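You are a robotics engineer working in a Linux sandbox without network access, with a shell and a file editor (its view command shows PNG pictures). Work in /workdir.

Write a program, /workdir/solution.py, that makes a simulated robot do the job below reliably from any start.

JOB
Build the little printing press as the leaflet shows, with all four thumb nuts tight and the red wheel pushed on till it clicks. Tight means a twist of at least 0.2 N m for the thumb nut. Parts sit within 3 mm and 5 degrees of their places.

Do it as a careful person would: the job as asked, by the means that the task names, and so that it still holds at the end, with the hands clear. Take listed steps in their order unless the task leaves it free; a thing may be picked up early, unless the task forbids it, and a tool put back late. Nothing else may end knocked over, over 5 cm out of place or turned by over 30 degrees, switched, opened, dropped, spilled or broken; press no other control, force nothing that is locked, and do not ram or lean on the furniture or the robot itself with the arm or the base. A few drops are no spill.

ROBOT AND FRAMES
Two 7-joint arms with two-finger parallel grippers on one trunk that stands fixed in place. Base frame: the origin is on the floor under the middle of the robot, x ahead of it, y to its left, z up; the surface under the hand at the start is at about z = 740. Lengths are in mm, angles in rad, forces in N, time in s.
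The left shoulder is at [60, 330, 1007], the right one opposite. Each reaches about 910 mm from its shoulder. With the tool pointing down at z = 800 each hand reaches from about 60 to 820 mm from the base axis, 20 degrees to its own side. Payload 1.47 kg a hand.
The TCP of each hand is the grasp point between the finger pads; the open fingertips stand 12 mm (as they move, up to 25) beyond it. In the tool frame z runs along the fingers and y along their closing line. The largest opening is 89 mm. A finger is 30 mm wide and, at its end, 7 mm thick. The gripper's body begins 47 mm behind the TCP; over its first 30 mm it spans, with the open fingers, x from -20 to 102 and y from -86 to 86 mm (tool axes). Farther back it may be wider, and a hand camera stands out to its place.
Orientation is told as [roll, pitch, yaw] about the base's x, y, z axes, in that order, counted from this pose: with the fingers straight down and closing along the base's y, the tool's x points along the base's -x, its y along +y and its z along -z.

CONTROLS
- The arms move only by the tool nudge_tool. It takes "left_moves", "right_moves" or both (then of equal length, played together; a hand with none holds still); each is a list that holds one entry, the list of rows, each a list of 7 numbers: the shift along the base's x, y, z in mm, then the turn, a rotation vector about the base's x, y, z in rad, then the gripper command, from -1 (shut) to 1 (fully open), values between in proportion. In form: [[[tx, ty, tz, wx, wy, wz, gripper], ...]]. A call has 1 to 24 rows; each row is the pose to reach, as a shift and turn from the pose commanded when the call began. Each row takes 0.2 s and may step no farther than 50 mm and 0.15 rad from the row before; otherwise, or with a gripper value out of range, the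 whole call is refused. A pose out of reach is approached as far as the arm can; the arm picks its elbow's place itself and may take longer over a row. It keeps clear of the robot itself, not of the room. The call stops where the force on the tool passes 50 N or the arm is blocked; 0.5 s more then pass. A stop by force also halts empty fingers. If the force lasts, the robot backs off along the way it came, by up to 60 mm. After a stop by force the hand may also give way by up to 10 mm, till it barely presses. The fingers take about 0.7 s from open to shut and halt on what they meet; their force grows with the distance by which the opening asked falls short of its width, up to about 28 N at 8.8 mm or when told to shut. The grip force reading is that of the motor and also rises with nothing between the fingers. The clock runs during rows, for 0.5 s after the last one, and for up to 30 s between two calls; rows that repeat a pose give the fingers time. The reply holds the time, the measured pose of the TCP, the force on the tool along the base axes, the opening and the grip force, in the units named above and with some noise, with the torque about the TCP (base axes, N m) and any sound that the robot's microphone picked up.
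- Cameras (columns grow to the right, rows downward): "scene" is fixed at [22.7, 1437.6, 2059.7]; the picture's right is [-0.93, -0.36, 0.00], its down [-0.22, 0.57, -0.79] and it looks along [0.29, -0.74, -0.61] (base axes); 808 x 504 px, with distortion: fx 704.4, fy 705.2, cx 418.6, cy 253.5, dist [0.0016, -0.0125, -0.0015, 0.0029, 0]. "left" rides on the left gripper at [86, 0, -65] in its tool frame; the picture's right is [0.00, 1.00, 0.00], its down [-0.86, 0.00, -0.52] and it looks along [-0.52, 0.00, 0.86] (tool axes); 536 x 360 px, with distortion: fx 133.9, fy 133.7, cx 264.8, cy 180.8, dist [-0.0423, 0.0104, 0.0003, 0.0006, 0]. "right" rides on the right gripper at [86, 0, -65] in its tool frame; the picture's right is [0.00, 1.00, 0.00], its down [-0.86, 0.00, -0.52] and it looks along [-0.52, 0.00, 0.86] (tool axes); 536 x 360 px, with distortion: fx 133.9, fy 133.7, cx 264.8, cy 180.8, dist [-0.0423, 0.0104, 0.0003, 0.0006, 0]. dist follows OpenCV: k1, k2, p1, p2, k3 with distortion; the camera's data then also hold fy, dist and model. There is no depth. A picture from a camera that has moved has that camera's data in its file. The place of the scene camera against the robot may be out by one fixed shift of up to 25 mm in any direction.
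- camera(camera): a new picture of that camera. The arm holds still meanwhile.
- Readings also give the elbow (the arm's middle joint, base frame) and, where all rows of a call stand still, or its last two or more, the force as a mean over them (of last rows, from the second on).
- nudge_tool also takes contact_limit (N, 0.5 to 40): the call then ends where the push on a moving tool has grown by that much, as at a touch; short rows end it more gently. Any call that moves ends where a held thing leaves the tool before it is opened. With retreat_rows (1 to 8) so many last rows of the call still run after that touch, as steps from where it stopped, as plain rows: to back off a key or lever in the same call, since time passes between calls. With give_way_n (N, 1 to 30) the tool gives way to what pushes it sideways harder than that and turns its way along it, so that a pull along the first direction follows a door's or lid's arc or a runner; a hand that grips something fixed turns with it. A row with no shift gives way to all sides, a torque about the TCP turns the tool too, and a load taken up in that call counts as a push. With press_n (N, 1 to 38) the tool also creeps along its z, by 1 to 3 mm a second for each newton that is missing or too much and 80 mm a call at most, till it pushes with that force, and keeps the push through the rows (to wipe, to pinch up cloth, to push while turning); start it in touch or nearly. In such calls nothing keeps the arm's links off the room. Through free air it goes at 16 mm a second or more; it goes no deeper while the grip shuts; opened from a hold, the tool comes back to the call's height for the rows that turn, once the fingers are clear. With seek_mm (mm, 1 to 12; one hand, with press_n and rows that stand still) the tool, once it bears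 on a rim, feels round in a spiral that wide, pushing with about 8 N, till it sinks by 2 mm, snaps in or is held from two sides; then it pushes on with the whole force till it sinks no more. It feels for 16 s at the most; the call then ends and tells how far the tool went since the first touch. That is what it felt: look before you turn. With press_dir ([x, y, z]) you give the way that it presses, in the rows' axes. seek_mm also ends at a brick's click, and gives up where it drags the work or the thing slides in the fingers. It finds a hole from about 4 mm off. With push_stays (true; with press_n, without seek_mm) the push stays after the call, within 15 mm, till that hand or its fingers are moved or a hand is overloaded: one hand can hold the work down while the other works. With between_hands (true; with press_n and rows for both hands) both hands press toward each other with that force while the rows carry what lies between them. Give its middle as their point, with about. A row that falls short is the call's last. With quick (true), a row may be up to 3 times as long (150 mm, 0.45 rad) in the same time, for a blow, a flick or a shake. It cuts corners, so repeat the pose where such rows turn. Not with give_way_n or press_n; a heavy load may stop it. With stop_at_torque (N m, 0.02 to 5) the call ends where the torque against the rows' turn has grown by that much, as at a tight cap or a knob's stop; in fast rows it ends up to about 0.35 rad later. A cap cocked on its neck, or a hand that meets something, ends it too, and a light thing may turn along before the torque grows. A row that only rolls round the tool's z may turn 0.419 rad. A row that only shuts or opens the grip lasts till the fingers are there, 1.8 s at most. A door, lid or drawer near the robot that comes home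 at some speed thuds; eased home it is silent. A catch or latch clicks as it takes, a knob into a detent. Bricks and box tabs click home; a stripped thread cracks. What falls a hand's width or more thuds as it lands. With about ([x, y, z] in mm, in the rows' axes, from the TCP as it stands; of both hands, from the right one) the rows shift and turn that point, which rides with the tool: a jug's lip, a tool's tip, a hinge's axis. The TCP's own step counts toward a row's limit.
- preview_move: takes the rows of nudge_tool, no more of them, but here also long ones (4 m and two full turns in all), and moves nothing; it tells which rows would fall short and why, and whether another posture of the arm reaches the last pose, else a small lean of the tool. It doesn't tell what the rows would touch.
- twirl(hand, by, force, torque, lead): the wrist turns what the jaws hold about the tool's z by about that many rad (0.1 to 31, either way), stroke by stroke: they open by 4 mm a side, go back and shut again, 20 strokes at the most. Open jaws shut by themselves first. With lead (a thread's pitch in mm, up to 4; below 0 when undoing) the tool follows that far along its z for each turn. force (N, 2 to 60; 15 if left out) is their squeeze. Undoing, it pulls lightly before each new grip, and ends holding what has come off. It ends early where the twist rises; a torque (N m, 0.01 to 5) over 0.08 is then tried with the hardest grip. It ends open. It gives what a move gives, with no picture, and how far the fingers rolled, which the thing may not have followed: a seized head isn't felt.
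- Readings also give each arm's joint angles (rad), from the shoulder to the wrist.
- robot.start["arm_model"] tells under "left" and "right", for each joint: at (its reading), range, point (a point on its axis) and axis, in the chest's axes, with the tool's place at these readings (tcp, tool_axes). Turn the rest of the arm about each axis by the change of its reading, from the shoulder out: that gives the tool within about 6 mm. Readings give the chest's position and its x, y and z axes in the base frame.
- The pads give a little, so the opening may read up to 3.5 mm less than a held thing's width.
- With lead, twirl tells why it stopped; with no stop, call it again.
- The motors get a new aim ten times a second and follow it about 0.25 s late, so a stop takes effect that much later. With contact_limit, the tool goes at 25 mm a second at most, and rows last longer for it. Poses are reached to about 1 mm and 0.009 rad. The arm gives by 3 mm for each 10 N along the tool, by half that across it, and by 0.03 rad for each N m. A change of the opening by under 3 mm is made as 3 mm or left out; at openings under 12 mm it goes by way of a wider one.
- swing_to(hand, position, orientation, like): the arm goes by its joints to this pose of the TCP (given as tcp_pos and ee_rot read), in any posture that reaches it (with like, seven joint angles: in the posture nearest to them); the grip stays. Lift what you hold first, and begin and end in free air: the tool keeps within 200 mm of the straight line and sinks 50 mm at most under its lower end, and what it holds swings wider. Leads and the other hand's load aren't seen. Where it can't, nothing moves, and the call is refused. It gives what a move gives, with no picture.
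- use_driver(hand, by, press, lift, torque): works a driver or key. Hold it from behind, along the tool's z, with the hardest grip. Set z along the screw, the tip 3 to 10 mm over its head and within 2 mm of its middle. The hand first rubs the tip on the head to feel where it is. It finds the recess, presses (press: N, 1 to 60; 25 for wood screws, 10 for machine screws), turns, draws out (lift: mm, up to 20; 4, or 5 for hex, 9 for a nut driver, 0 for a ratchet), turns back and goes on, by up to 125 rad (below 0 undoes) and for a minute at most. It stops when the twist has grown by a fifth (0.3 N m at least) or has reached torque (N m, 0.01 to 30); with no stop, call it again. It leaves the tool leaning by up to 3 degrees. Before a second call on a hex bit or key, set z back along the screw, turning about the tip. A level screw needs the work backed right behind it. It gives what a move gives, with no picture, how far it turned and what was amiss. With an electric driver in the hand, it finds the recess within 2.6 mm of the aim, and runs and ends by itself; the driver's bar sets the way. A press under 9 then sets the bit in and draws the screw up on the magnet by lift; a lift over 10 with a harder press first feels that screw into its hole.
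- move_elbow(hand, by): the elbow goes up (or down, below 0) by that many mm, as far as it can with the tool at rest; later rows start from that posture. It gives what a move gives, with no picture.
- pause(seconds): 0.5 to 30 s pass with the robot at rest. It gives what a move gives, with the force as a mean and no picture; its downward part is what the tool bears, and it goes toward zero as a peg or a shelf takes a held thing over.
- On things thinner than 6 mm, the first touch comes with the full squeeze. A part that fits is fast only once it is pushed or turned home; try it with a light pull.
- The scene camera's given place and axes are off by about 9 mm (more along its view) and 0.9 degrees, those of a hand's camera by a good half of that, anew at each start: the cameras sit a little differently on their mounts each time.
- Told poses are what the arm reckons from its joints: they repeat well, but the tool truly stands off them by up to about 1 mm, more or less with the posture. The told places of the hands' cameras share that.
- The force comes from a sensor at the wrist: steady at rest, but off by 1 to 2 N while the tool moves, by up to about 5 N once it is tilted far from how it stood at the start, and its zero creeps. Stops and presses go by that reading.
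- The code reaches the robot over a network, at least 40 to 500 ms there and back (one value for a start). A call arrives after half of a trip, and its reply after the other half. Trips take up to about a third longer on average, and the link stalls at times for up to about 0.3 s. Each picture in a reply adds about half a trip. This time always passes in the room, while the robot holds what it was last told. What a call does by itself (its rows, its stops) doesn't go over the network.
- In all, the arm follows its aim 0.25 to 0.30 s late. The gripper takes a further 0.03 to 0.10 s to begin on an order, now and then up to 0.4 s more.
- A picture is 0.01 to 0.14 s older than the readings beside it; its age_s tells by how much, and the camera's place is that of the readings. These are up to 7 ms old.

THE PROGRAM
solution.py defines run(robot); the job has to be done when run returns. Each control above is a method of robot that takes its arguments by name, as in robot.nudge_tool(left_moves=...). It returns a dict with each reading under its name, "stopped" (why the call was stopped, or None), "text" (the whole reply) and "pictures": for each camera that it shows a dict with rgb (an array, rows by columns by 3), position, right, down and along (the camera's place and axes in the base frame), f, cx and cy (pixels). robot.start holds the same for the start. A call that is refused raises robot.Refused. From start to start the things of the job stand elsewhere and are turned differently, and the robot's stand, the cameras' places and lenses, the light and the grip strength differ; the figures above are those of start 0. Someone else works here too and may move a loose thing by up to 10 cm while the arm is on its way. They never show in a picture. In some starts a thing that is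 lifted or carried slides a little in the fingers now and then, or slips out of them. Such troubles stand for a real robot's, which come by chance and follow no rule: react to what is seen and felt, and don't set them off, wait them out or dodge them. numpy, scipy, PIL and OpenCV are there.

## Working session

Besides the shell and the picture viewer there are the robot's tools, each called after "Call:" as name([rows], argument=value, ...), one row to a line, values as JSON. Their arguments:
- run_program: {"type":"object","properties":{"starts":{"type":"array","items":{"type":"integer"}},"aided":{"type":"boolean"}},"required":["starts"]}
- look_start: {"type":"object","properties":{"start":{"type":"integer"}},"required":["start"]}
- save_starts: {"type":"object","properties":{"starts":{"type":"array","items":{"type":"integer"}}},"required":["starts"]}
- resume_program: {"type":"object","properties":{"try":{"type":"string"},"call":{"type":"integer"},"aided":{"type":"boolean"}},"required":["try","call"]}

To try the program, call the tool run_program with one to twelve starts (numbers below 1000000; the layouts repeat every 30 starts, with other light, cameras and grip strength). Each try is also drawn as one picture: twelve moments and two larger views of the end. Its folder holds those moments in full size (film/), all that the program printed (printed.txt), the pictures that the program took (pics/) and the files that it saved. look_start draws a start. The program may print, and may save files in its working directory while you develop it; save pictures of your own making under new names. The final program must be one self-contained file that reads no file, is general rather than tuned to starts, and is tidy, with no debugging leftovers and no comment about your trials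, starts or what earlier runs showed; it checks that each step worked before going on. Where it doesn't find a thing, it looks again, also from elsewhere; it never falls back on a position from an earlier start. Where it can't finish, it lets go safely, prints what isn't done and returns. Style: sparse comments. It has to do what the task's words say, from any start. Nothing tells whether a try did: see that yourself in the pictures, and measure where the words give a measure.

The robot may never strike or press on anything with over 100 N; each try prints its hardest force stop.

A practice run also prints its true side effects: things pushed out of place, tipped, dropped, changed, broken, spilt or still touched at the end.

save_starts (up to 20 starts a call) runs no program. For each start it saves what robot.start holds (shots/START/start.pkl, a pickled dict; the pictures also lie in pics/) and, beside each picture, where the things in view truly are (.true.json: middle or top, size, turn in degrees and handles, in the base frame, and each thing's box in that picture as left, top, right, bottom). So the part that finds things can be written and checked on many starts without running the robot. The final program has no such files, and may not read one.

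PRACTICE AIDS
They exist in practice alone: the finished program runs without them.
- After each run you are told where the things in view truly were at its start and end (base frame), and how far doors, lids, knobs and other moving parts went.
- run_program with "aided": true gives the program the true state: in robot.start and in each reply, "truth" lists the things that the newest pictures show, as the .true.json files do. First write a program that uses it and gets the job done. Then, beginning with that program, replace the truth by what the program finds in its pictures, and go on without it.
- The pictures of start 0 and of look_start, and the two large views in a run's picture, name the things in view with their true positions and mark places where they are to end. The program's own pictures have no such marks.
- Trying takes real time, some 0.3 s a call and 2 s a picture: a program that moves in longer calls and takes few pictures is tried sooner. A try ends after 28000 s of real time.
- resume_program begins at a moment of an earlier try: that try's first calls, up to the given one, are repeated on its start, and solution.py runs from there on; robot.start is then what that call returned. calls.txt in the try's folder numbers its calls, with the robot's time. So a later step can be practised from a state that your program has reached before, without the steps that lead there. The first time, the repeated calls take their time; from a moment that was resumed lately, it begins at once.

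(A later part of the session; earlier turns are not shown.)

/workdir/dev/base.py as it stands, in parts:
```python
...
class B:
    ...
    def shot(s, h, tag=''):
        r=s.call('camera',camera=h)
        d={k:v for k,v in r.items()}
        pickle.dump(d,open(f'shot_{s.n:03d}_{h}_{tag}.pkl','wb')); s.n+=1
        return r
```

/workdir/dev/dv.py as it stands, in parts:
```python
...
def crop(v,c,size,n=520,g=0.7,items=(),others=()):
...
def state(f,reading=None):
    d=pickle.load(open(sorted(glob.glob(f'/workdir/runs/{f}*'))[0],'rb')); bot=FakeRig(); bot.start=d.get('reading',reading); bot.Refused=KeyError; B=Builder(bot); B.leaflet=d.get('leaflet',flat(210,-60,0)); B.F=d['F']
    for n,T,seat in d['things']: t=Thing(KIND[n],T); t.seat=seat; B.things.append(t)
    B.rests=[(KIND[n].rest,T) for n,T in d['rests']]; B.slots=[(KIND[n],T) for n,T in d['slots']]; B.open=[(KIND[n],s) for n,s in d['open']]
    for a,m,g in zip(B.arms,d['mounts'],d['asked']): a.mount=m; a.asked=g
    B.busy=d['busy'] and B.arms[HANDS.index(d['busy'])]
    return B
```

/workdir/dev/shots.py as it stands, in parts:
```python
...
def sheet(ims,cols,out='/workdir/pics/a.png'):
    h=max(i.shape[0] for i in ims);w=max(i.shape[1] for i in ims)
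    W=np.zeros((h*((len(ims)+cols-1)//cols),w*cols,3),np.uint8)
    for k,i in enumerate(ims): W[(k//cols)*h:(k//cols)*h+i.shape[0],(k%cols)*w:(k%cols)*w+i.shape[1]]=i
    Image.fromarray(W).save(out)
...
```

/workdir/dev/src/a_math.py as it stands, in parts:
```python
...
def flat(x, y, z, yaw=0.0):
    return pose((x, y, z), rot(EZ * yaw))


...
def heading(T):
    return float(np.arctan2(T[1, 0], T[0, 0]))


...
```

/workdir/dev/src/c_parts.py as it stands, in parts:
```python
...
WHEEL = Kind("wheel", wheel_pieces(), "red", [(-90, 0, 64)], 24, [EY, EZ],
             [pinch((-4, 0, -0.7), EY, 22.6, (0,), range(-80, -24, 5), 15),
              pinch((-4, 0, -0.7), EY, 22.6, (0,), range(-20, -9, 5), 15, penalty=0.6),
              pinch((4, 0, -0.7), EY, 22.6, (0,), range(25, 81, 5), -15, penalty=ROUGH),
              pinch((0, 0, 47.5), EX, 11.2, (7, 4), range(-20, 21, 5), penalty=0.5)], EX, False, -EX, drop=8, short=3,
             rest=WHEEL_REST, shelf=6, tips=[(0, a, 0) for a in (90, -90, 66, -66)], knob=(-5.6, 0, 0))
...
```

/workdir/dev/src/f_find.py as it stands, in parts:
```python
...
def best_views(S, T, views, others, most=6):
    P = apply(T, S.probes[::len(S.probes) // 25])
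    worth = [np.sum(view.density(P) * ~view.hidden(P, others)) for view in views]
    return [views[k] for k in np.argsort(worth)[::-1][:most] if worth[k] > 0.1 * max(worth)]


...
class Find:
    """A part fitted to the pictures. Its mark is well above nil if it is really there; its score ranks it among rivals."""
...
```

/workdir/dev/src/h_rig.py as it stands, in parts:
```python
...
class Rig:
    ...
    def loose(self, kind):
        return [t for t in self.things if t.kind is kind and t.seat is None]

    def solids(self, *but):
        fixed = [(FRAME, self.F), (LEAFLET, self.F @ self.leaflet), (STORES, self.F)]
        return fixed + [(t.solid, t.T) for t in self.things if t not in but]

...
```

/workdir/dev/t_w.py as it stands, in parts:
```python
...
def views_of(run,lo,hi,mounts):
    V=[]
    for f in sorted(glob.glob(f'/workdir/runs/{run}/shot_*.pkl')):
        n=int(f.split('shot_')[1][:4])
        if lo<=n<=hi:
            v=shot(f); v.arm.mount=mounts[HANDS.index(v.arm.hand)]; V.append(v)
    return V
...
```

```bash
cd /workdir/dev; cat xlog.py summ.py dv.py xres.py x3.py; ls ../runs/034_start1048 | head; ls ../runs/034_start1048 | wc -l
```

```text
import pickle, time, traceback
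np.set_printoptions(suppress=True,linewidth=200,precision=2)
NAMES={'bronze bearing':'bronze bearing','drive roller':'drive roller','orange guide roller':'guide roller','brown press bed':'bed','dark top roller':'top roller','white bearing':'white bearing','black bridge':'bridge','thumb nut':'thumb nut','red hand wheel':'wheel'}
LOGF=open('log.txt','a'); X=dict(calls=0,rig=None,depth=0,tag='')
def log(*a):
    r=X['rig']; print(f"{X['calls']:4d} {r.reading['time_s'] if r else 0:6.0f} "+'  '*X['depth']+' '.join(str(x) for x in a),file=LOGF,flush=True)
def dd(A,B): return np.r_[A[:3,3]-B[:3,3],np.degrees(rotvec(A[:3,:3]@B[:3,:3].T))].round(1)
def true_err(thing,T=None):
    c=[t for t in X['rig'].reading.get('truth',[]) if NAMES.get(t['name'])==thing.kind.name]
    if not c: return ''
    T=thing.T if T is None else T
    P=apply(T,thing.solid.corners); m=(P.min(0)+P.max(0))/2 if thing.kind is not DRIVE else apply(T,thing.solid.middle)
    t=min(c,key=lambda t:np.linalg.norm(t['centre']-m)); return f"truth-est {(t['centre']-m).round(1)}"
def show(a):
    if isinstance(a,Thing): return f"{a.kind.name}@{a.middle.round()}"
    if isinstance(a,Kind): return a.name
    if isinstance(a,Arm): return a.hand
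    if isinstance(a,np.ndarray) and a.shape==(2,): return str(a.round())
    if isinstance(a,Plan):
        lean=lambda T:np.degrees(stance(T)[3:]).round()
        return f"<{a.arm.hand} {show(a.thing)} w{a.width} gap{a.gap:.0f} d{a.drop:.0f} {lean(a.thing.T@a.turn@a.hold)}->{lean(a.goal@a.hold)}>"
    if isinstance(a,(int,float,str)): return str(round(a,2) if isinstance(a,float) else a)
    return ''
def wrapm(cls,name,after=None,quiet=False):
    f=getattr(cls,name)
    def g(self,*a,**k):
        if name=='search' and not any(map(self.missing,a[0])): return True
        if not quiet: log(name,*filter(None,map(show,a))); X['depth']+=1
        old=X['tag']; X['tag']=name if not quiet else old
        try:
            r=f(self,*a,**k)
            if after: after(self,r,*a)
            return r
        except (Trouble,Stuck) as e:
            if not getattr(e,'told',0): log('!!',type(e).__name__,e); e.told=1
            raise
        finally:
            X['tag']=old
            if not quiet: X['depth']-=1
    setattr(cls,name,g)
_call=Rig.call
def call(self,name,**k):
    X['rig']=self; X['calls']+=1
    r=_call(self,name,**k)
    st=r.get('stopped')
    if st and not('contact_limit' in k or 'stop_at_torque' in k) or 'out of reach' in r['text'] or r.get('heard'):
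        log('..',name,'stop=',st,'heard=',r.get('heard'),'REACH' if 'out of reach' in r['text'] else '',[(a.hand,a.T[:3,3].round(),a.force.round()) for a in self.arms if a is self.busy])
    if name=='swing_to': log('swing',k['hand'])
    return r
Rig.call=call
_look=Rig.look
def look(self,arm):
    v=_look(self,arm); d=dict(self.reading); d.update(mount=arm.mount,leaflet=self.leaflet,F=self.F,things=[(t.kind.name,t.T,t.seat) for t in self.things],load=(arm.load.kind.name,arm.load.hold,arm.load.width) if arm.load else None)
    d['index']=self.loose(arm.load.kind).index(arm.load) if arm.load and arm.load.seat is None else 0
    d['pictures']={arm.hand:d['pictures'][arm.hand]}
    pickle.dump(d,open(f"shot_{X['calls']:04d}_{arm.hand}_{X['tag']}.pkl",'wb')); return v
Rig.look=look
def save_state(self):
    pickle.dump(dict(reading={k:v for k,v in self.reading.items() if k!='pictures'},F=self.F,leaflet=self.leaflet,mounts=[a.mount for a in self.arms],asked=[a.asked for a in self.arms],busy=self.busy and self.busy.hand,things=[(t.kind.name,t.T,t.seat) for t in self.things],rests=[([k.name for k in KINDS if k.rest is S][0],T) for S,T in self.rests],slots=[(k.name,T) for k,T in self.slots],open=[(k.name,s) for k,s in self.open],model=self.robot.start['arm_model'] if 'arm_model' in self.robot.start else None),open(f"state_{X['calls']:04d}.pkl",'wb'))
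_persist=Builder.persist
def persist(self,step,*a):
    if self.F is not None and not any(arm.load for arm in self.arms): save_state(self)
    return _persist(self,step,*a)
Builder.persist=persist
wrapm(Rig,'survey',lambda s,r:log('F',s.F[:3,3],round(np.degrees(heading(s.F)),2),s.leaflet[:2,3],len(s.things),'things',[k.name for k in KINDS if len(s.loose(k))<len(k.seats)]))
wrapm(Rig,'search',lambda s,r,*a:log('searched',r)); wrapm(Rig,'forget')
def lie(t): return round(float(np.degrees(np.arccos(np.clip(t.T[2,2],-1,1)))))
wrapm(Rig,'search_near',lambda s,r,p:log('near',p.round(),[f"{show(t)} lie{lie(t)} {true_err(t)}" for t in s.things if t.seat is None and np.linalg.norm(t.middle[:2]-p)<120],'missing',[k.name for k in KINDS if s.missing(k)]))
wrapm(Builder,'slide',lambda s,r,t,*a:log('slid',dd(t.T,s.F)[:3],true_err(t))); wrapm(Builder,'rake'); wrapm(Builder,'drag'); wrapm(Builder,'plan_drag',lambda s,r,t:log('drag plan',r[0] and show(r[0]),r[1]),True); wrapm(Builder,'put_back'); wrapm(Builder,'confirm',None,True); wrapm(Builder,'make_room')
wrapm(Builder,'mount'); wrapm(Builder,'shift'); wrapm(Builder,'set_down'); wrapm(Builder,'set_in'); wrapm(Builder,'centre_bed',lambda s,r:log('bed',dd(s.seated(BED,0).T,s.seat_pose(BED,0)),true_err(s.seated(BED,0))))
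wrapm(Builder,'take',lambda s,r,p,*a:log('held gap',p.arm.gap,true_err(p.thing)))
wrapm(Builder,'push_home',lambda s,r,t:log('pushed'))
wrapm(Builder,'tighten',lambda s,r,t:log('tight'))
wrapm(Builder,'plan_stroke',lambda s,r,t:log('stroke',r[0].hand,len(r[1]),np.degrees(stance(r[1][0])[3:]).round()),True)
wrapm(Builder,'plan_push',lambda s,r,t,*p:log('push',r[0].hand,np.degrees(stance(r[1])[3:]).round()),True)
wrapm(Builder,'gauge',lambda s,r,t,*a:log('gauge',r[0].round(1),round(r[1],2),np.round(r[2],1),true_err(t)),True)
wrapm(Builder,'recover',None,True)
_sl=Builder.sight_load
def sight_load(self,arm,view):
    h=arm.load.hold; r=_sl(self,arm,view); log('load',round(r,2),dd(arm.load.hold,h),true_err(arm.load)); return r
Builder.sight_load=sight_load
wrapm(Builder,'sight_frame',lambda s,r,v:log('frame',dd(r,s.F)[:3]),True)
_sg=Builder.sight_loose
def sight_loose(self,thing,view,*a):
    T=thing.T; _sg(self,thing,view,*a); log('examine',round(max(X['find'][-2:]),2),dd(thing.T,T),true_err(thing))
Builder.sight_loose=sight_loose
_fi=Find.__init__
def fi(self,*a,**k):
    _fi(self,*a,**k); X['find']=X.get('find',[])[-3:]+[self.mark]
Find.__init__=fi
_creep=Arm.creep
def creep(self,*goals,**k):
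    goal=goals[-1]; f=self.force; r=_creep(self,*goals,**k); log('creep',dd(self.T,goal)[:3],(self.force-f).round(1),'STOP' if self.rig.reading['stopped'] else ''); return r
Arm.creep=creep
_run=run
def run(robot):
    t0=time.process_time()
    try: _run(robot)
    except Exception: log(traceback.format_exc()); raise
    log('end; cpu',round(time.process_time()-t0))
import sys,glob,re
import numpy as np
def nums(t): return [float(x) for x in re.findall(r'-?\d+\.?\d*',t)]
for pat in sys.argv[1:]:
  for run in sorted(glob.glob(f'/workdir/runs/{pat}*')):
    L=open(run+'/log.txt').read().splitlines(); print('==',run.split('/')[-1],L[-1][:60]); ctx=''; stops=0; t0=0; tt=[]
    for l in L:
        if not re.match(r'\s*\d+\s+\d+ ',l): print('   ',l[:150]); continue
        n,t,rest=l.split(None,2); w=rest.split()[0]; say=None
        if w in('mount','push_home','tighten','centre_bed','end;'):
            if stops>3: print(f'  {n} {ctx}: {stops} stops')
            stops=0; ctx=rest.split('@')[0]
        if w=='tighten': t0=int(n)
        if w=='tight': tt.append(int(n)-t0)
        if w=='creep' and 'STOP' in rest: stops+=1
        if w in('!!','..','search','rake','drag','bed','near','put_back','make_room') and not(w=='..' and 'snap' in rest): say=rest
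        if w=='..' and 'snap' in rest: say='snap'
        if w=='examine' and (nums(rest)[0]<0.12 or max(map(abs,nums(rest)[1:4]))>3): say=rest
        if w=='load':
            v=nums(rest)
            if v[0]<0.35 or max(map(abs,v[1:4]))>2.2 or max(map(abs,v[4:7]))>2.5 or len(v)>7 and max(map(abs,v[7:10]))>1.8: say=rest
        if w=='gauge':
            v=nums(rest)
            if max(map(abs,v[:3]))>3+2*('bronze' in ctx) and 'white' not in ctx or v[3]+0.1*v[4]<0.3 or len(v)>5 and max(map(abs,v[5:8]))>2.4 and 'white' not in ctx: say=rest
        if say: print(f'  {n} {ctx}: {say[:150]}')
    print('  tighten calls',tt)
import sys,glob,pickle,time,json
for f in sorted(glob.glob('/workdir/dev/src/*.py')): exec(compile(open(f).read(),f,'exec'))
from shots import sheet,gam
np.set_printoptions(suppress=True,linewidth=200,precision=2)
class FakeRig: pass
def dataset(run):
    rig=FakeRig(); arms={}; views=[]; truth={}
    for f in sorted(glob.glob(f'/workdir/runs/{run}/shot_*.pkl')):
        d=pickle.load(open(f,'rb')); rig.reading=d; h=list(d['pictures'])[0]
        if h not in arms: arms[h]=Arm(rig,h)
        v=View(d['pictures'][h],arms[h]); v.name=f.split('shot_')[1][:-4]; views.append(v)
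        for t in d.get('truth',[]): truth[(t['name'],tuple(t['centre']))]=t
    return arms,views,list(truth.values())
def overlay(v,items,size=500,pad=8,others=()):
    E=[v.edges(S,inv(v.T)@T,others) for S,T in items]; uv=np.vstack([e[1] for e in E]); o=np.concatenate([e[4] for e in E])
    if not len(uv): return np.zeros((10,10,3),np.uint8)
    x0,y0=np.maximum(uv.min(0)-pad,0).astype(int); x1,y1=(uv.max(0)+pad).astype(int)
    sub=(v.rgb[y0:y1,x0:x1]*255).astype(np.uint8); z=size/max(sub.shape[:2])
    im=gam(cv2.resize(sub,None,fx=z,fy=z,interpolation=cv2.INTER_CUBIC))
    for p,a in zip(uv,o): cv2.circle(im,tuple(np.round(((p-[x0,y0]+.5)*z-.5)*16).astype(int).tolist()),14,(255,0,0) if a else (0,255,255),-1,cv2.LINE_AA,4)
    return im[::-1,::-1].copy()
NAMES={'bronze bearing':'bronze bearing','drive roller':'drive roller','orange guide roller':'guide roller','brown press bed':'bed','dark top roller':'top roller','white bearing':'white bearing','black bridge':'bridge','thumb nut':'thumb nut','red hand wheel':'wheel'}
KIND={k.name:k for k in KINDS}; SOL={k.name:k.solid for k in KINDS}
def true_pose(t):
    k=NAMES[t['name']]; S=SOL[k]; R=rot(EZ*np.radians(t['yaw']+90))
    return k,pose(np.array(t['centre'])-R@S.middle,R)
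def crop(v,c,size,n=520,g=0.7,items=(),others=()):
    eye=v.T[:3,3]; d=unit(np.array(c,float)-eye); ex=-v.T[:3,0]; ex=unit(ex-d*(ex@d)); ey=np.cross(d,ex)
    a=np.linspace(-size/2,size/2,n); P=np.array(c)+a[None,:,None]*ex+a[:,None,None]*ey
    uv=v.project(apply(inv(v.T),P)).astype(np.float32)
    im=gam((np.clip(cv2.remap(v.rgb,uv[...,0],uv[...,1],cv2.INTER_CUBIC),0,1)*255).astype(np.uint8),g)
    for S,T in items:
        e=v.edges(S,inv(v.T)@T,others); r=apply(T,e[0])-eye; r=r/(r@d)[:,None]*np.linalg.norm(np.array(c)-eye)
        for p,o in zip(np.c_[r@ex,r@ey]/size*(n-1)+(n-1)/2,e[4]): cv2.circle(im,tuple(np.round(p*16).astype(int).tolist()),14,(255,0,0) if o else (0,255,255),-1,cv2.LINE_AA,4)
    return im
def shot(f):
    f=glob.glob(f if f.startswith('/') else f'/workdir/runs/{f}*')[0]
    d=pickle.load(open(f,'rb')); rig=FakeRig(); rig.reading=d; h=list(d['pictures'])[0]; a=Arm(rig,h); a.mount=d['mount']
    v=View(d['pictures'][h],a); v.d=d; v.name=f.split('shot_')[1][:-4]; return v
def scene(f):
    """A Builder as it stood at a saved shot, and the view."""
    f=glob.glob(f'/workdir/runs/{f}*')[0]; d=pickle.load(open(f,'rb'))
    bot=FakeRig(); bot.start=d; bot.Refused=KeyError; B=Builder(bot); B.leaflet=d.get('leaflet',flat(210,-60,0)); B.F=d['F']; h=list(d['pictures'])[0]
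    for n,T,seat in d['things']: t=Thing(KIND[n],T); t.seat=seat; B.things.append(t)
    a=B.arms[HANDS.index(h)]; a.mount=d['mount']
    if d.get('load'):
        n,hold,w=d['load']; c=B.loose(KIND[n]); a.load=t=c[d.get('index',0)]; t.hold,t.width=hold,w
    v=View(d['pictures'][h],a); v.d=d; return B,a,v
def state(f,reading=None):
    d=pickle.load(open(sorted(glob.glob(f'/workdir/runs/{f}*'))[0],'rb')); bot=FakeRig(); bot.start=d.get('reading',reading); bot.Refused=KeyError; B=Builder(bot); B.leaflet=d.get('leaflet',flat(210,-60,0)); B.F=d['F']
    for n,T,seat in d['things']: t=Thing(KIND[n],T); t.seat=seat; B.things.append(t)
    B.rests=[(KIND[n].rest,T) for n,T in d['rests']]; B.slots=[(KIND[n],T) for n,T in d['slots']]; B.open=[(KIND[n],s) for n,s in d['open']]
    for a,m,g in zip(B.arms,d['mounts'],d['asked']): a.mount=m; a.asked=g
    B.busy=d['busy'] and B.arms[HANDS.index(d['busy'])]
    return B
def restore(robot,path):
    d=pickle.load(open(path,'rb')); K={k.name:k for k in KINDS}
    class Fake: start=d['reading']
    B=Builder(Fake); B.robot=robot; B.reading.update(robot.start); B.leaflet=d['leaflet']; B.F=d['F']; X['rig']=B; X['calls']=int(path[-8:-4])
    for n,T,seat in d['things']: t=Thing(K[n],T); t.seat=seat; B.things.append(t)
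    B.rests=[(K[n].rest,T) for n,T in d['rests']]; B.slots=[(K[n],T) for n,T in d['slots']]; B.open=[(K[n],s) for n,s in d['open']]
    for a,m,g in zip(B.arms,d['mounts'],d['asked']): a.mount=m; a.asked=g
    B.busy=d['busy'] and B.arms[HANDS.index(d['busy'])]
    return B
def carry_on(B,n=99):
    try:
        while B.open and n:
            B.persist(B.fit,*B.open[0]); B.open.pop(0); n-=1
    except Stuck as e: print('stuck',e)
    log('end')
def run(robot):
    B=restore(robot,'/workdir/runs/032_start101/state_0546.pkl'); X['calls']=615
    n=B.loose(NUT)[0]; n.T=B.seat_pose(NUT,3); B.forget(n); B.busy=B.arms[0]; B.arms[0].asked=OPEN
    carry_on(B); B.finish(); B.park()
calls.txt
film.png
log.txt
printed.txt
shot_0004_left_survey.pkl
shot_0006_left_survey.pkl
shot_0008_left_survey.pkl
shot_0010_left_survey.pkl
shot_0012_left_survey.pkl
shot_0014_left_survey.pkl
416
```

```bash
cd /workdir/dev; cat sim.py; cat ed.py build.py
```

```text
"""Kinematic stand-in for the robot: checks planning and routing only."""
from truthworld import *
class Bot:
    class Refused(Exception): pass
    def __init__(s,reading): s.start=reading; s.n=0
    def state(s,arm,T,q,gap=None):
        h=arm.hand; r={'stopped':None,'text':'',f'{h}_tcp_pos':T[:3,3],f'{h}_ee_rot':Rotation.from_matrix(T[:3,:3]@DOWN).as_euler('xyz'),f'{h}_joint angles':q}
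        if gap is not None: r[f'{h}_finger_gap']=gap
        return r
    def nudge_tool(s,left_moves=None,right_moves=None,**mode):
        s.n+=1; B=s.B; arm=B.arms[left_moves is None]; rows=np.array((left_moves or right_moves)[0]); T0=arm.T; q=arm.q; last=T0; text=''
        assert 1<=len(rows)<=24
        for r in rows:
            T=pose(T0[:3,3]+r[:3],rot(r[3:6])@T0[:3,:3]); d=apart(T,last)
            if d[0]>50 or d[1]>0.15: B.say('ROW TOO LONG',d)
            q2,f=arm.solve(q,T)
            if f is None or np.any(q2<arm.limits[:,0]) or np.any(q2>arm.limits[:,1]): B.say('UNREACHABLE',stance(T),B.step); text='out of reach'; break
            q=q2; last=T
            if mode.get('contact_limit',15)==15 and 'stop_at_torque' not in mode and d[0]>0.1 and B.F is not None:
                ob=[o for o in B.obstacles(arm.load,B.near)]
                c=clearance([(gripper(round(arm.gap))[0],T)],ob,2)
                if c<0.3 and 'push' not in B.step: B.say('HAND HITS',round(c,1),stance(T),B.step)
        gap=(rows[-1,6]+1)/2*OPEN
        if arm.load: gap=arm.gap
        elif gap<0.5 and B.pinch: gap=B.pinch
        return {**s.state(arm,last,q,gap),'text':text}
    def swing_to(s,hand,position,like,orientation):
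        s.n+=1; arm=s.B.arms[HANDS.index(hand)]; s.B.swings+=1
        return s.state(arm,pose(position,Rotation.from_euler('xyz',orientation).as_matrix()@DOWN),np.array(like))
class Sim(Builder):
    near=pinch=None; step=''; swings=0; slip=0
    def say(s,*a):
        m=' '.join(map(str,a))
        if sum(x[:12]==m[:12] for x in s.said)<3: s.said.append(m)
    def look(s,arm): return None
    def survey(s):
        for arm in s.arms: arm.swing(s.parking(arm))
        for arm in s.arms:
            if len(s.round_trip(arm))<4: s.say('few views',arm.hand)
    def search(s,kinds): s.follow_up(); return True
    def forget(s,t,v=False): pass
    def drag(s,t):
        s.step='drag '+t.kind.name; s.near=t; r=super().drag(t); s.drops.append(f'DRAG{int(r)}'); return r
    def finish(s): pass
    def sight_loose(s,*a): pass
    def sight_load(s,arm,view): arm.load.T=arm.T@arm.load.hold; return 1
    def sight_frame(s,view): return s.F
    def confirm(s,t): pass
    def gauge(s,*a): return np.zeros(3),1,3
    def centre_bed(s): pass
    def feel_in(s,arm,tool,start,end): arm.creep(shifted(tool,arm.load.kind.way*max(end,0))); return tool
    def take(s,plan,lift=28):
        s.step='take '+plan.thing.kind.name; s.pinch=plan.width; s.near=plan.thing; s.takes+=1
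        try: super().take(plan,lift)
        finally: s.pinch=None
        t=plan.thing
        if lift and s.rng.random()<s.slip:
            kind=t.kind; k=s.rng.integers(len(kind.lies)); m=t.middle*(1,1,0); plan.arm.load=None
            for _ in range(300):
                T=flat(*(m+np.r_[s.rng.normal(size=2)*(60 if kind.rest else 35),0]),s.rng.uniform(0,6.28))@kind.lying(kind.lies[k])
                if clearance([(t.solid,shifted(T,4*EZ))],s.obstacles(t),3)>2 and T[0,3]>280: break
            t.T=T; s.drops.append(f'{kind.name[:3]}{k}@{(t.middle-s.F[:3,3])[:2].round()}'); raise Trouble('slip')
    def set_in(s,plan,seat): s.step='set_in '+plan.thing.kind.name; super().set_in(plan,seat)
    def set_down(s,arm,T,drop=0):
        s.step='set_down '+arm.load.kind.name; t=arm.load; super().set_down(arm,T,drop)
        t.T=shifted(t.kind.lying(t.T[:3,:3],t.kind.shelf*(T[2,3]-t.kind.lying(T[:3,:3])[2,3]>t.kind.shelf-2)),t.middle*(1,1,0))
    def push_home(s,t):
        s.step='push '+t.kind.name; s.near=t
        try: super().push_home(t)
        except Trouble as e:
            if 'does not go home' not in str(e): raise
            s.busy.shunned.pop()
    def tighten(s,nut):
        s.step='tighten'; s.near=nut; arm,stroke=s.plan_stroke(nut); s.travel(arm,shifted(stroke[0],28*EZ),33); arm.creep(stroke[0]); arm.send(stroke[1:],stop_at_torque=1); arm.line(shifted(arm.T,30*EZ)); s.strokes.append(len(stroke))
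    def persist(s,step,*a):
        def f(*a):
            try: return step(*a)
            except Trouble as e:
                if str(e)!='slip': s.say('!!',e,'|',s.step); s.troubles+=1
                if s.halt and str(e)!='slip': raise Halt
                raise
        return super().persist(f,*a)
class Halt(Exception): pass
def make(s,slip=0,seed=0):
    rig,arms,F,things=world(s); bot=Bot(rig.reading); B=Sim(bot); bot.B=B; B.F=F; B.leaflet=flat(170,-110,0) if s==19 else flat(210,-60,0); B.things=things; B.said=[]; B.troubles=B.takes=0; B.strokes=[]; B.drops=[]; B.slip=slip; B.rng=np.random.default_rng([s,seed]); B.halt=False
    for t in things:
        if t.kind.rest: B.rests.append((t.kind.rest,flat(*t.T[:2,3],TABLE,heading(t.T)))); B.slots.append((t.kind,t.T))
    for k in KINDS:
        while B.missing(k):
            t=Thing(k,k.lying(np.eye(3))); t.T=shifted(t.T,B.free_spots(t,vec(450,0))[0]); B.things.append(t)
    return B
if __name__=='__main__':
    for s in eval(sys.argv[1]):
        B=make(s%30,float(sys.argv[2]) if sys.argv[2:] else 0,s); t0=time.time(); end='ok'
        try: B.build(); B.step='park'; B.persist(B.park)
        except Stuck as e: end=f'STUCK {e} {B.open[:1] and B.open[0][0].name}'
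        print(s,end,f'cpu {time.time()-t0:.0f} takes {B.takes} swings {B.swings} troubles {B.troubles} stroke {min(B.strokes,default=0)}',*(B.drops if end!='ok' else [d for d in B.drops if 'DRAG' in d]),flush=True)
        for m in B.said[:6]: print('     ',m[:130])
def sub(p,*pairs):
    p='/workdir/dev/'+p; s=open(p).read()
    for a,b in pairs:
        assert s.count(a)==1,(p,a,s.count(a)); s=s.replace(a,b)
    open(p,'w').write(s)
def swap(p,a,b,new):
    p='/workdir/dev/'+p; s=open(p).read(); i=s.index(a); j=s.index(b,i) if b else len(s); open(p,'w').write(s[:i]+new+s[j:])
import sys,glob
parts=[f for f in sorted(glob.glob('/workdir/dev/src/*.py'))]
extra=sys.argv[1:]
txt=''.join(open(f).read() for f in parts)+''.join('\n\n'+open('/workdir/dev/'+f).read() for f in extra)
open('/workdir/solution.py','w').write(txt)
compile(txt,'solution.py','exec'); print(len(txt.splitlines()),'lines')
```

```bash
cd /workdir/dev; export OMP_NUM_THREADS=1 OPENBLAS_NUM_THREADS=1; python summ.py 034_start1029 034_start1034 034_start1025 034_start1030 034_start1032 | grep -v truth-est | cut -c1-170 | awk '/^==/{n=0} n++<30'
```

```text
== 034_start1029 1289   3141 end; cpu 72
  164 centre_bed: bed [  0.    0.2   0.    0.5  -0.  180. ] 
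  589 push_home wheel: .. nudge_tool stop= stopped in row 6 (left hand): the held thing left the tool; the commanded pose is now the measured one heard= None  [('left', a
  590 push_home wheel: !! Trouble the wheel does not go home
  591 push_home wheel: gauge [ 8.  -0.7  1. ] 0.53 2.5 
  625 push_home wheel: .. nudge_tool stop= stopped in row 8 (left hand): the held thing left the tool; the commanded pose is now the measured one heard= None  [('left', a
  626 push_home wheel: !! Trouble the wheel does not go home
  664 push_home wheel: .. nudge_tool stop= stopped in row 8 (right hand): the held thing left the tool; the commanded pose is now the measured one heard= None  [('right',
  665 push_home wheel: !! Trouble the wheel does not go home
  666 push_home wheel: gauge [6.8 0.4 0.8] 0.51 2.5 
  699 push_home wheel: .. nudge_tool stop= stopped in row 8 (right hand): the held thing left the tool; the commanded pose is now the measured one heard= None  [('right',
  700 push_home wheel: !! Trouble the wheel does not go home
  734 push_home wheel: .. nudge_tool stop= stopped in row 7 (right hand): the held thing left the tool; the commanded pose is now the measured one heard= None  [('right',
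  735 push_home wheel: !! Trouble the wheel does not go home
  736 push_home wheel: gauge [7.  0.5 1.1] 0.5 2.6 
  770 push_home wheel: .. nudge_tool stop= stopped in row 7 (right hand): the held thing left the tool; the commanded pose is now the measured one heard= None  [('right',
  771 push_home wheel: !! Trouble the wheel does not go home
  809 push_home wheel: .. nudge_tool stop= stopped in row 6 (left hand): the held thing left the tool; the commanded pose is now the measured one heard= None  [('left', a
  810 push_home wheel: !! Trouble the wheel does not go home
  811 push_home wheel: gauge [ 8.  -0.5  1. ] 0.53 2.6 
  845 push_home wheel: .. nudge_tool stop= stopped in row 8 (left hand): the held thing left the tool; the commanded pose is now the measured one heard= None  [('left', a
  846 push_home wheel: !! Trouble the wheel does not go home
  882 push_home wheel: .. nudge_tool stop= stopped in row 8 (left hand): the held thing left the tool; the commanded pose is now the measured one heard= None  [('left', a
  883 push_home wheel: !! Trouble the wheel does not go home
  918 push_home wheel: .. nudge_tool stop= stopped in row 6 (left hand): the held thing left the tool; the commanded pose is now the measured one heard= None  [('left', a
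  919 push_home wheel: !! Trouble the wheel does not go home
  920 push_home wheel: gauge [ 8.4 -1.   0.9] 0.52 2.5 
  958 push_home wheel: .. nudge_tool stop= stopped in row 9 (right hand): the held thing left the tool; the commanded pose is now the measured one heard= None  [('right',
  959 push_home wheel: !! Trouble the wheel does not go home
  993 push_home wheel: .. nudge_tool stop= stopped in row 8 (right hand): the held thing left the tool; the commanded pose is now the measured one heard= None  [('right',
== 034_start1034  730   2029 end; cpu 110
  38 : load 0.66 [-1.1  0.2  4.5  0.5  0.  -1.3] 
  54 : .. nudge_tool stop= stopped in row 21 (left hand): the held thing left the tool; the commanded pose is now the measured one heard= thud  [('left', arr
  54 : !! Trouble the thumb nut slipped
  61 : near [370. -60.] ['bridge@[460. -29. 753.] lie0 ', 'thumb nut@[375.  39. 748.] lie0 '] missing []
  177 centre_bed: bed [  0.    0.8   0.    0.1   0.  180. ] 
  296 mount bridge 1: !! Trouble the bridge was missed
  308 mount bridge 1: near [ 357. -205.] ['bridge@[ 309. -237.  752.] lie0 '] missing []
  507 mount thumb nut 3: examine 0.45 [ 3.6 -2.7 -0.1  1.7  2.8  2. ] 
  510 mount thumb nut 3: .. nudge_tool stop= stopped in row 1 (right hand): the force on the tool passed its limit at 50 N (the readings are from after the stop); the com
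  512 mount thumb nut 3: !! Trouble the thumb nut was missed
  519 mount thumb nut 3: near [462.  28.] ['thumb nut@[459.  25. 747.] lie180 '] missing []
  539 mount thumb nut 3: near [430.   1.] ['thumb nut@[428.   1. 752.] lie90 '] missing []
  550 mount thumb nut 3: load 0.08 [ 0.1  0.   0.  -0.  -0.   0. ] 
  568 mount thumb nut 3: load 0.09 [ 0.3 -0.   0.1 -0.  -0.   0. ] 
  598 mount thumb nut 3: load 0.19 [ 6.7  0.   4.4 -0.   0.2  0. ] 
  604 mount thumb nut 3: gauge [-0.1  0.2  0.1] 0.12 -2.2 
  607 mount thumb nut 3: gauge [-0.1  0.1 -0.6] 0.06 -2.4 
  607 mount thumb nut 3: !! Trouble the thumb nut is not in its seat
  613 mount thumb nut 3: near [589. -41.] [] missing ['thumb nut']
  613 mount thumb nut 3: 13 stops
  613 mount thumb nut 3: search
  673 mount thumb nut 3: near [619. -61.] [] missing ['thumb nut']
  727 mount thumb nut 3: !! Stuck no thumb nut was found
  tighten calls [44, 42, 41]
== 034_start1025  664   1737 end; cpu 73
  164 centre_bed: bed [  0.    0.4   0.    0.2  -0.  180. ] 
  195 mount white bearing 0: !! Trouble the white bearing slipped
  202 mount white bearing 0: near [ 502. -461.] ['white bearing@[ 444. -475.  753.] lie0 ', 'white bearing@[ 509. -464.  753.] lie0 '] missing []
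  213 mount white bearing 0: !! Trouble the white bearing is not where it was
  220 mount white bearing 0: near [ 444. -475.] ['white bearing@[ 509. -464.  753.] lie0 ', 'white bearing@[ 433. -552.  753.] lie0 '] missing []
  459 mount thumb nut 2: .. nudge_tool stop= stopped in row 4 (right hand): the held thing left the tool; the commanded pose is now the measured one heard= thud  [('right
  459 mount thumb nut 2: !! Trouble the thumb nut slipped
  466 mount thumb nut 2: near [508. -85.] ['thumb nut@[524. -84. 747.] lie180 '] missing []
  550 mount thumb nut 3: near [430.   1.] ['thumb nut@[426.   5. 752.] lie90 '] missing []
  562 mount thumb nut 3: load 0.17 [ 0.9  0.   0.2  0.  -0.1 -0. ] 
  633 mount wheel 0: gauge [ 3.5 -0.6  0.7] 0.56 2.8 
  655 push_home wheel: snap
  663 centre_bed: bed [  0.    0.2   0.    0.2  -0.  180. ] 
  tighten calls [44, 44, 43, 47]
== 034_start1030  672   1809 end; cpu 84
  46 mount bronze bearing 0: !! Trouble the bronze bearing is not where it was
  53 mount bronze bearing 0: near [566. -42.] ['thumb nut@[ 516. -108.  748.] lie0 '] missing ['bronze bearing']
  75 mount bronze bearing 1: search
  110 mount bronze bearing 1: near [507.  38.] ['white bearing@[431. -19. 753.] lie0 ', 'thumb nut@[462.  86. 748.] lie0 ', 'bronze bearing@[507.  37. 750.] lie0 '] missi
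  213 mount bed 0: load 0.4 [ 1.2 -1.2  6.5  2.2  0.  -0.3] 
  257 centre_bed: bed [-0.2  1.4  0.   0.   0.  -0. ] 
  370 mount bridge 1: !! Trouble the bridge slipped
  370 mount bridge 1: put_back right
  373 mount bridge 1: load 0.61 [ 0.7  0.4  4.3 -0.1 -0.5  0.7] 
  663 push_home wheel: snap
  671 centre_bed: bed [-0.2  1.5  0.   0.   0.  -0. ] 
  tighten calls [40, 40, 37, 41]
== 034_start1032  814   1897 end; cpu 63
  59 mount bronze bearing 1: !! Trouble the bronze bearing was missed
  69 mount bronze bearing 1: near [592.   3.] ['thumb nut@[520.  12. 747.] lie0 ', 'bronze bearing@[587.  59. 750.] lie0 '] missing []
  167 centre_bed: bed [ 0.  -0.6  0.   0.   0.   0. ] 
  286 mount bridge 1: .. nudge_tool stop= stopped in row 4 (right hand): the held thing left the tool; the commanded pose is now the measured one heard= None  [('right', 
  286 mount bridge 1: !! Trouble the bridge slipped
  293 mount bridge 1: near [ 656. -442.] ['bridge@[ 661. -443.  752.] lie0 '] missing []
  691 mount thumb nut 3: .. nudge_tool stop= stopped in row 13 (right hand): the held thing left the tool; the commanded pose is now the measured one heard= thud  [('righ
  691 mount thumb nut 3: !! Trouble the thumb nut slipped
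  698 mount thumb nut 3: near [ 543. -141.] ['thumb nut@[ 539. -140.  747.] lie0 '] missing []
  795 push_home wheel: snap
  796 push_home wheel: .. nudge_tool stop= stopped in row 19 (left hand): the held thing left the tool; the commanded pose is now the measured one heard= None  [('left', 
  813 centre_bed: bed [-0.4 -0.1  0.   0.   0.   0. ] 
  tighten calls [69, 215, 42, 42]
```

```bash
cd /workdir/runs; grep -n "mount wheel" 034_start1029/log.txt; awk '$1>=545 && $1<=595' 034_start1029/log.txt | cut -c1-260; awk '$1<=40' 034_start1029/log.txt | head -20; cat 034_start1029/printed.txt | tail
```

```text
227: 530   1672 mount wheel 0
 545   1714     creep [-6.5 -0.9 -0.2] [-0.7  0.2  0.1] STOP
 548   1727     creep [-0.4  0.5  0.1] [-0.1 -0.6  0.8] 
 551   1732 frame [ 1.5 -0.7  0.3]
 551   1732 gauge [-2.5  0.3  0.1] 0.33 0.5 
 551   1732 push_home wheel@[556.   1. 804.]
 551   1732   push left [  0. -45.   0.]
 558   1749   creep [ 0.5  0.5 -0.2] [-0.2 -0.1  0.3] 
 589   1802   .. nudge_tool stop= stopped in row 6 (left hand): the held thing left the tool; the commanded pose is now the measured one heard= None  [('left', array([537.,   1., 802.]), array([-3., -1.,  0.]))]
 590   1804   !! Trouble the wheel does not go home
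 591   1804 frame [ 1.2 -0.4 -0.4]
 591   1804 gauge [ 8.  -0.7  1. ] 0.53 2.5 
 591   1804 push_home wheel@[556.   1. 804.]
 591   1804   push left [   0.  -45. -180.]
 594   1817   creep [-0.6 -0.1  0.2] [-0.2  0.   0.1] 
   0      0 survey
   1      2   swing left
   2      6   swing right
  16     36   swing left
  29     60   F [648.91   0.69 740.09] 0.04 [221. -15.] 16 things []
  29     60 shift
  29     60   take <right white bearing@[791. -87. 753.] w30.0 gap40 d0 [   2.  -15. -173.]->[  0. -15. 180.]>
  32     82     examine 0.56 [-1.1  0.9  0.2  0.  -0.  -0.4] 
  33     88     creep [-0.3 -0.4 -0.3] [ 0.   0.1 -0.1] 
  35     92     held gap 30.1 
  35     92   set_down right 0.0
  39    102     load 0.47 [-0.3  0.  -0.   0.   0.1  0. ] 
Not finished: the wheel does not go home.
Not done: wheel 1
```

```bash
cd /workdir/runs; awk '$1>=495 && $1<=680' 034_start1034/log.txt | cut -c1-260; echo; awk '$1>=540 && $1<=575' 034_start1025/log.txt | cut -c1-260; grep -n "50 N\|passed its" 034_start1025/*.txt | cut -c1-300
```

```text
 502   1465   tight
 502   1465 mount thumb nut 3
 502   1465   shift
 502   1465     take <right thumb nut@[458.  31. 751.] w24.8 gap49 d4 [ -14.   13. -132.]->[  0. -60. 180.]>
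 505   1483       swing right
 507   1486       examine 0.45 [ 3.6 -2.7 -0.1  1.7  2.8  2. ] 
 509   1493       creep [ 0.7 -0.2 -0.3] [ 0.1  0.  -0.2] 
 510   1494       .. nudge_tool stop= stopped in row 1 (right hand): the force on the tool passed its limit at 50 N (the readings are from after the stop); the commanded pose is now the measured one heard= None  [('right', array([470.,  36., 775.]), array([0.,
 512   1498       forget thumb nut@[462.  28. 751.] True
 512   1498       !! Trouble the thumb nut was missed
 512   1498 search_near [462.  28.]
 519   1511   near [462.  28.] ['thumb nut@[459.  25. 747.] lie180 '] missing []
 519   1511 mount thumb nut 3
 519   1511   shift
 519   1511     take <right thumb nut@[459.  25. 747.] w24.8 gap49 d10 [-50.  -2.  93.]->[40. -0. 90.]>
 522   1528       examine 0.65 [ 0.4  0.5 -0.1 -0.   0.   0. ] 
 523   1534       creep [ 0.5 -0.5  0.4] [-0.1  0.1 -0.1] 
 525   1537       held gap 23.5 
 525   1537     set_down right 10.0
 527   1542       load 0.54 [ 0.9 -0.4  0.2  0.   0.1  0. ] 
 529   1546       creep [-0.   0.5  0.3] [ 0.5 -0.2  0.3] 
 531   1550       forget thumb nut@[430.   1. 763.]
 531   1550     search_near [430.   1.]
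 539   1568       near [430.   1.] ['thumb nut@[428.   1. 752.] lie90 '] missing []
 539   1568   take <left thumb nut@[428.   1. 752.] w24.8 gap49 d0 [-35.   1.  88.]->[ 32. -44.  36.]>
 543   1580     examine 0.6 [-0.1 -0.3 -0.  -0.   0.   0.2] 
 544   1586     creep [ 0.1 -0.2 -0.4] [ 0.4 -0.1  0.1] 
 546   1589     held gap 23.3 
 546   1589   set_in <left thumb nut@[428.   1. 752.] w24.8 gap49 d0 [-35.   1.  88.]->[ 32. -44.  36.]> 3
 550   1598     load 0.08 [ 0.1  0.   0.  -0.  -0.   0. ] 
 550   1598     frame [-0.5  0.2 -0.2]
 553   1604     creep [-0.4  0.1 10. ] [0.4 0.3 0.6] STOP
 556   1616     creep [ 0.9  0.7 10.2] [ 0.6  1.2 -2.8] STOP
 559   1628     creep [-0.2  1.2  9.9] [ 0.2  0.9 -2. ] STOP
 562   1640     creep [-0.2  1.2 10. ] [-0.4  0.8 -1.8] STOP
 565   1652     creep [ 0.2  1.1 10.1] [ 0.5  1.  -2.4] STOP
 568   1654     load 0.09 [ 0.3 -0.   0.1 -0.  -0.   0. ] 
 568   1654     frame [-0.9 -0.1 -0.2]
 571   1660     creep [ 0.1 -0.2  9.5] [ 0.1 -0.3  0.9] STOP
 574   1672     creep [1.  1.  9.7] [ 0.7  0.9 -2.5] STOP
 577   1684     creep [-0.1  1.2  9.7] [ 0.   0.6 -2.5] STOP
 580   1696     creep [-0.7  1.   9.6] [ 0.5  0.6 -2.7] STOP
 583   1708     creep [0.9 2.2 4.2] [ 0.5  1.9 -1.6] STOP
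 586   1720     creep [0.  0.  3.9] [ 1.3  0.6 -1.5] STOP
 589   1733     creep [0.2 0.2 4. ] [-0.6  2.3  2.8] 
 592   1745     creep [0.3 0.4 3.9] [ 0.7  1.1 -1.7] STOP
 595   1757     creep [0.3 0.2 4.1] [ 1.2  1.4 -3. ] STOP
 598   1760     load 0.19 [ 6.7  0.   4.4 -0.   0.2  0. ] 
 598   1760     frame [-0.6  0.1 -0.3]
 601   1766     creep [-0.  -0.1  1.5] [0.  0.4 2.7] 
 604   1770 frame [-0.3  0.  -0.4]
 604   1770 gauge [-0.1  0.2  0.1] 0.12 -2.2 
 607   1775 frame [-0.6 -0.5 -0.3]
 607   1775 gauge [-0.1  0.1 -0.6] 0.06 -2.4 
 607   1775 forget thumb nut@[589. -41. 889.]
 607   1775 !! Trouble the thumb nut is not in its seat
 607   1775 search_near [589. -41.]
 613   1787   near [589. -41.] [] missing ['thumb nut']
 613   1787 mount thumb nut 3
 613   1787   search
 627   1817     swing left
 636   1833     swing right
 644   1853     swing right
 667   1896     search_near [619. -61.]
 673   1914       near [619. -61.] [] missing ['thumb nut']

 541   1428       creep [ 0.  -0.   0.7] [-0.1 -0.1  0. ] 
 543   1432       forget thumb nut@[430.   1. 763.]
 543   1432     search_near [430.   1.]
 550   1445       near [430.   1.] ['thumb nut@[426.   5. 752.] lie90 '] missing []
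 550   1445   take <left thumb nut@[426.   5. 752.] w24.8 gap49 d0 [ 4. 35. -6.]->[ 22. -50.  24.]>
 552   1452     swing right
 555   1458     examine 0.58 [ 0.5 -0.2  0.  -0.   0.  -0.2] 
 556   1464     creep [-0.8  0.5 -0.2] [0.  0.1 0.3] 
 558   1467     held gap 23.0 
 558   1467   set_in <left thumb nut@[427.   5. 752.] w24.8 gap49 d0 [ 4. 35. -6.]->[ 22. -50.  24.]> 3
 562   1476     load 0.17 [ 0.9  0.   0.2  0.  -0.1 -0. ] 
 562   1476     frame [ 1.4 -0.4  0. ]
 565   1481     creep [-0.8 -0.6  0.2] [-0.5 -0.1  0.4] STOP
 566   1482     creep [-0.8 -0.6  2.7] [0.2 0.2 0.1] STOP
 569   1486 frame [ 0.9 -0.6  0.1]
 569   1486 gauge [-0.5  1.  -1.2] 0.57 2.5 
 569   1486 tighten thumb nut@[ 591. -192.  890.]
 569   1486   stroke right 19 [  0.  -0. -96.]
 571   1490   swing left
 575   1498   creep [-0.1 -0.1  0.2] [ 0.   0.1 -0.5] 
034_start1025/log.txt:292: 655   1721   .. nudge_tool stop= stopped in row 2 (left hand): the force on the tool passed its limit at 50 N (the readings are from after the stop); the commanded pose is now the measured one heard= snap  [('left', array([ 535., -154.,  800.]), array([-3.,  1.,  1.]))]
```

```bash
cd /workdir/runs; awk '$1>=528 && $1<=552' 034_start1029/log.txt | cut -c1-260; ls 034_start1029 | awk -F_ '$2>=525 && $2<=600'; ls 034_start1034 | awk -F_ '$2>=500 && $2<=680'; cd ../dev; cat t_w.py | head -30
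```

```text
 530   1672   tight
 530   1672 mount wheel 0
 530   1672   take <left wheel@[803.  57. 797.] w11.2 gap35 d8 [-17. -13. -54.]->[-15.   0.  90.]>
 533   1679     examine 0.47 [ 0.7 -0.3  0.9  0.  -0.  -0.4] 
 534   1686     creep [-0.3  0.5  0.5] [-0.2  0.6  0.3] 
 536   1689     held gap 12.1 
 536   1689   set_in <left wheel@[804.  57. 798.] w11.2 gap35 d8 [-17. -13. -55.]->[-15.   0.  90.]> 0
 542   1708     load 0.64 [-0.1  0.2 -0.5  0.  -0.2  0. ] 
 542   1708     frame [ 1.6 -0.5  0.3]
 545   1714     creep [-6.5 -0.9 -0.2] [-0.7  0.2  0.1] STOP
 548   1727     creep [-0.4  0.5  0.1] [-0.1 -0.6  0.8] 
 551   1732 frame [ 1.5 -0.7  0.3]
 551   1732 gauge [-2.5  0.3  0.1] 0.33 0.5 
 551   1732 push_home wheel@[556.   1. 804.]
 551   1732   push left [  0. -45.   0.]
shot_0533_left_take.pkl
shot_0542_left_set_in.pkl
shot_0551_left_.pkl
shot_0591_left_.pkl
shot_0507_right_take.pkl
shot_0515_right_search_near.pkl
shot_0517_right_search_near.pkl
shot_0519_right_search_near.pkl
shot_0522_right_take.pkl
shot_0527_right_set_down.pkl
shot_0535_right_search_near.pkl
shot_0537_right_search_near.pkl
shot_0539_right_search_near.pkl
shot_0543_left_take.pkl
shot_0550_left_set_in.pkl
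shot_0568_left_set_in.pkl
shot_0598_left_set_in.pkl
shot_0604_left_.pkl
shot_0607_left_.pkl
shot_0609_left_search_near.pkl
shot_0611_left_search_near.pkl
shot_0613_left_search_near.pkl
shot_0615_left_search.pkl
shot_0617_left_search.pkl
shot_0619_left_search.pkl
shot_0621_left_search.pkl
shot_0623_left_search.pkl
shot_0625_left_search.pkl
shot_0630_right_search.pkl
shot_0632_right_search.pkl
shot_0634_right_search.pkl
shot_0638_right_search.pkl
shot_0640_right_search.pkl
shot_0642_right_search.pkl
shot_0646_right_search.pkl
shot_0648_right_search.pkl
shot_0650_right_search.pkl
shot_0652_right_search.pkl
shot_0654_right_search.pkl
shot_0657_left_search.pkl
shot_0659_left_search.pkl
shot_0661_left_search.pkl
shot_0663_left_search.pkl
shot_0665_left_search.pkl
shot_0667_left_search.pkl
shot_0669_left_search_near.pkl
shot_0671_left_search_near.pkl
shot_0673_left_search_near.pkl
shot_0675_left_search.pkl
shot_0677_left_search.pkl
shot_0679_left_search.pkl
from dv import *
def views_of(run,lo,hi,mounts):
    V=[]
    for f in sorted(glob.glob(f'/workdir/runs/{run}/shot_*.pkl')):
        n=int(f.split('shot_')[1][:4])
        if lo<=n<=hi:
            v=shot(f); v.arm.mount=mounts[HANDS.index(v.arm.hand)]; V.append(v)
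    return V
if __name__=='__main__':
    B=state('026_start79/state_0029'); V=views_of('026_start79',0,29,[a.mount for a in B.arms])
    others=[(FRAME,B.F),(BACKDROP,B.F)]+[(t.solid,t.T) for t in B.things if t.kind in BOLD_FIRST[:6]]
    masks={v:v.uncovered(others) for v in V}
    for p in itertools.islice(peaks('white',B.area(B.F[:2,3],690)+13*EZ,20,V,masks.values()),8):
        f=identify(WHITE,p,V,masks,others,False)
        print(p,f.T[:3,3].round(),'sup %.2f col %.2f px %d mark %.2f bare %.2f'%(f.support,f.colour,f.pixels,f.mark,bareness(WHITE.solid,f.T,f.views,others)),round(BACKDROP.distances(apply(inv(B.F),p[None]))[0]))
    ims=[]
    for c in ((872,-204,753),(550,-488,753)):
        for v in sorted(V,key=lambda v:-v.density(np.array([c],float))[0])[:2]: ims.append(crop(v,c,220,330))
    cv2.imwrite('/workdir/pics/a.png',np.hstack(ims)[...,::-1])
```

```bash
cd /workdir/dev; export OMP_NUM_THREADS=1 OPENBLAS_NUM_THREADS=1; cat > t_1.py <<'E'
from t_w import *
B=state('034_start1029/state_0029'); V=views_of('034_start1029',0,29,[a.mount for a in B.arms])
w=B.loose(WHEEL)[0]; print(w.T, np.degrees(heading(w.T)))
others=B.solids(w)
ims=[]
for v in best_views(w.solid,w.T,V,others): ims.append(crop(v,w.middle,150,330))
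for n in ('0533','0542','0551','0591'):
    v=shot(f'034_start1029/shot_{n}'); T=[t[1] for t in v.d['things'] if t[0]=='wheel'][0]
    if v.d['load']: T=v.tool@v.d['load'][1]
    ims.append(crop(v,T[:3,3],150,330))
sheet(ims,5,'/workdir/pics/a.png')
for T in (w.T, w.T@flat(0,0,0,np.pi)):
    f=Find(WHEEL,T,V,others); print(round(np.degrees(heading(f.T))),f.T[:3,3],f.support,f.colour,f.score,f.pixels)
v=shot('034_start1029/shot_0533')
for T in (w.T, w.T@flat(0,0,0,np.pi)):
    f=Find(WHEEL,T,[v],others); print(round(np.degrees(heading(f.T))),f.T[:3,3],f.support,f.colour,f.score,f.pixels)
E
python t_1.py
```

```text
[[ -0.81   0.59  -0.01 803.43]
 [ -0.59  -0.81  -0.    57.42]
 [ -0.01   0.     1.   796.91]
 [  0.     0.     0.     1.  ]] -144.14297857958766
-144 [803.42  57.42 796.91] 0.4827956931448056 2.4268210185290697 0.9681598968506195 5851.624013920715
36 [802.55  57.84 796.99] 0.45013234980908684 2.4025687415180794 0.9306460981127027 5829.880020948021
-145 [804.08  56.86 797.93] 0.6694363815019143 2.875757950896201 1.2445879716811545 1460.214093655001
36 [804.08  56.88 797.96] 0.6507161843275517 2.95328321542992 1.2413728274135356 1421.7527268635906
```

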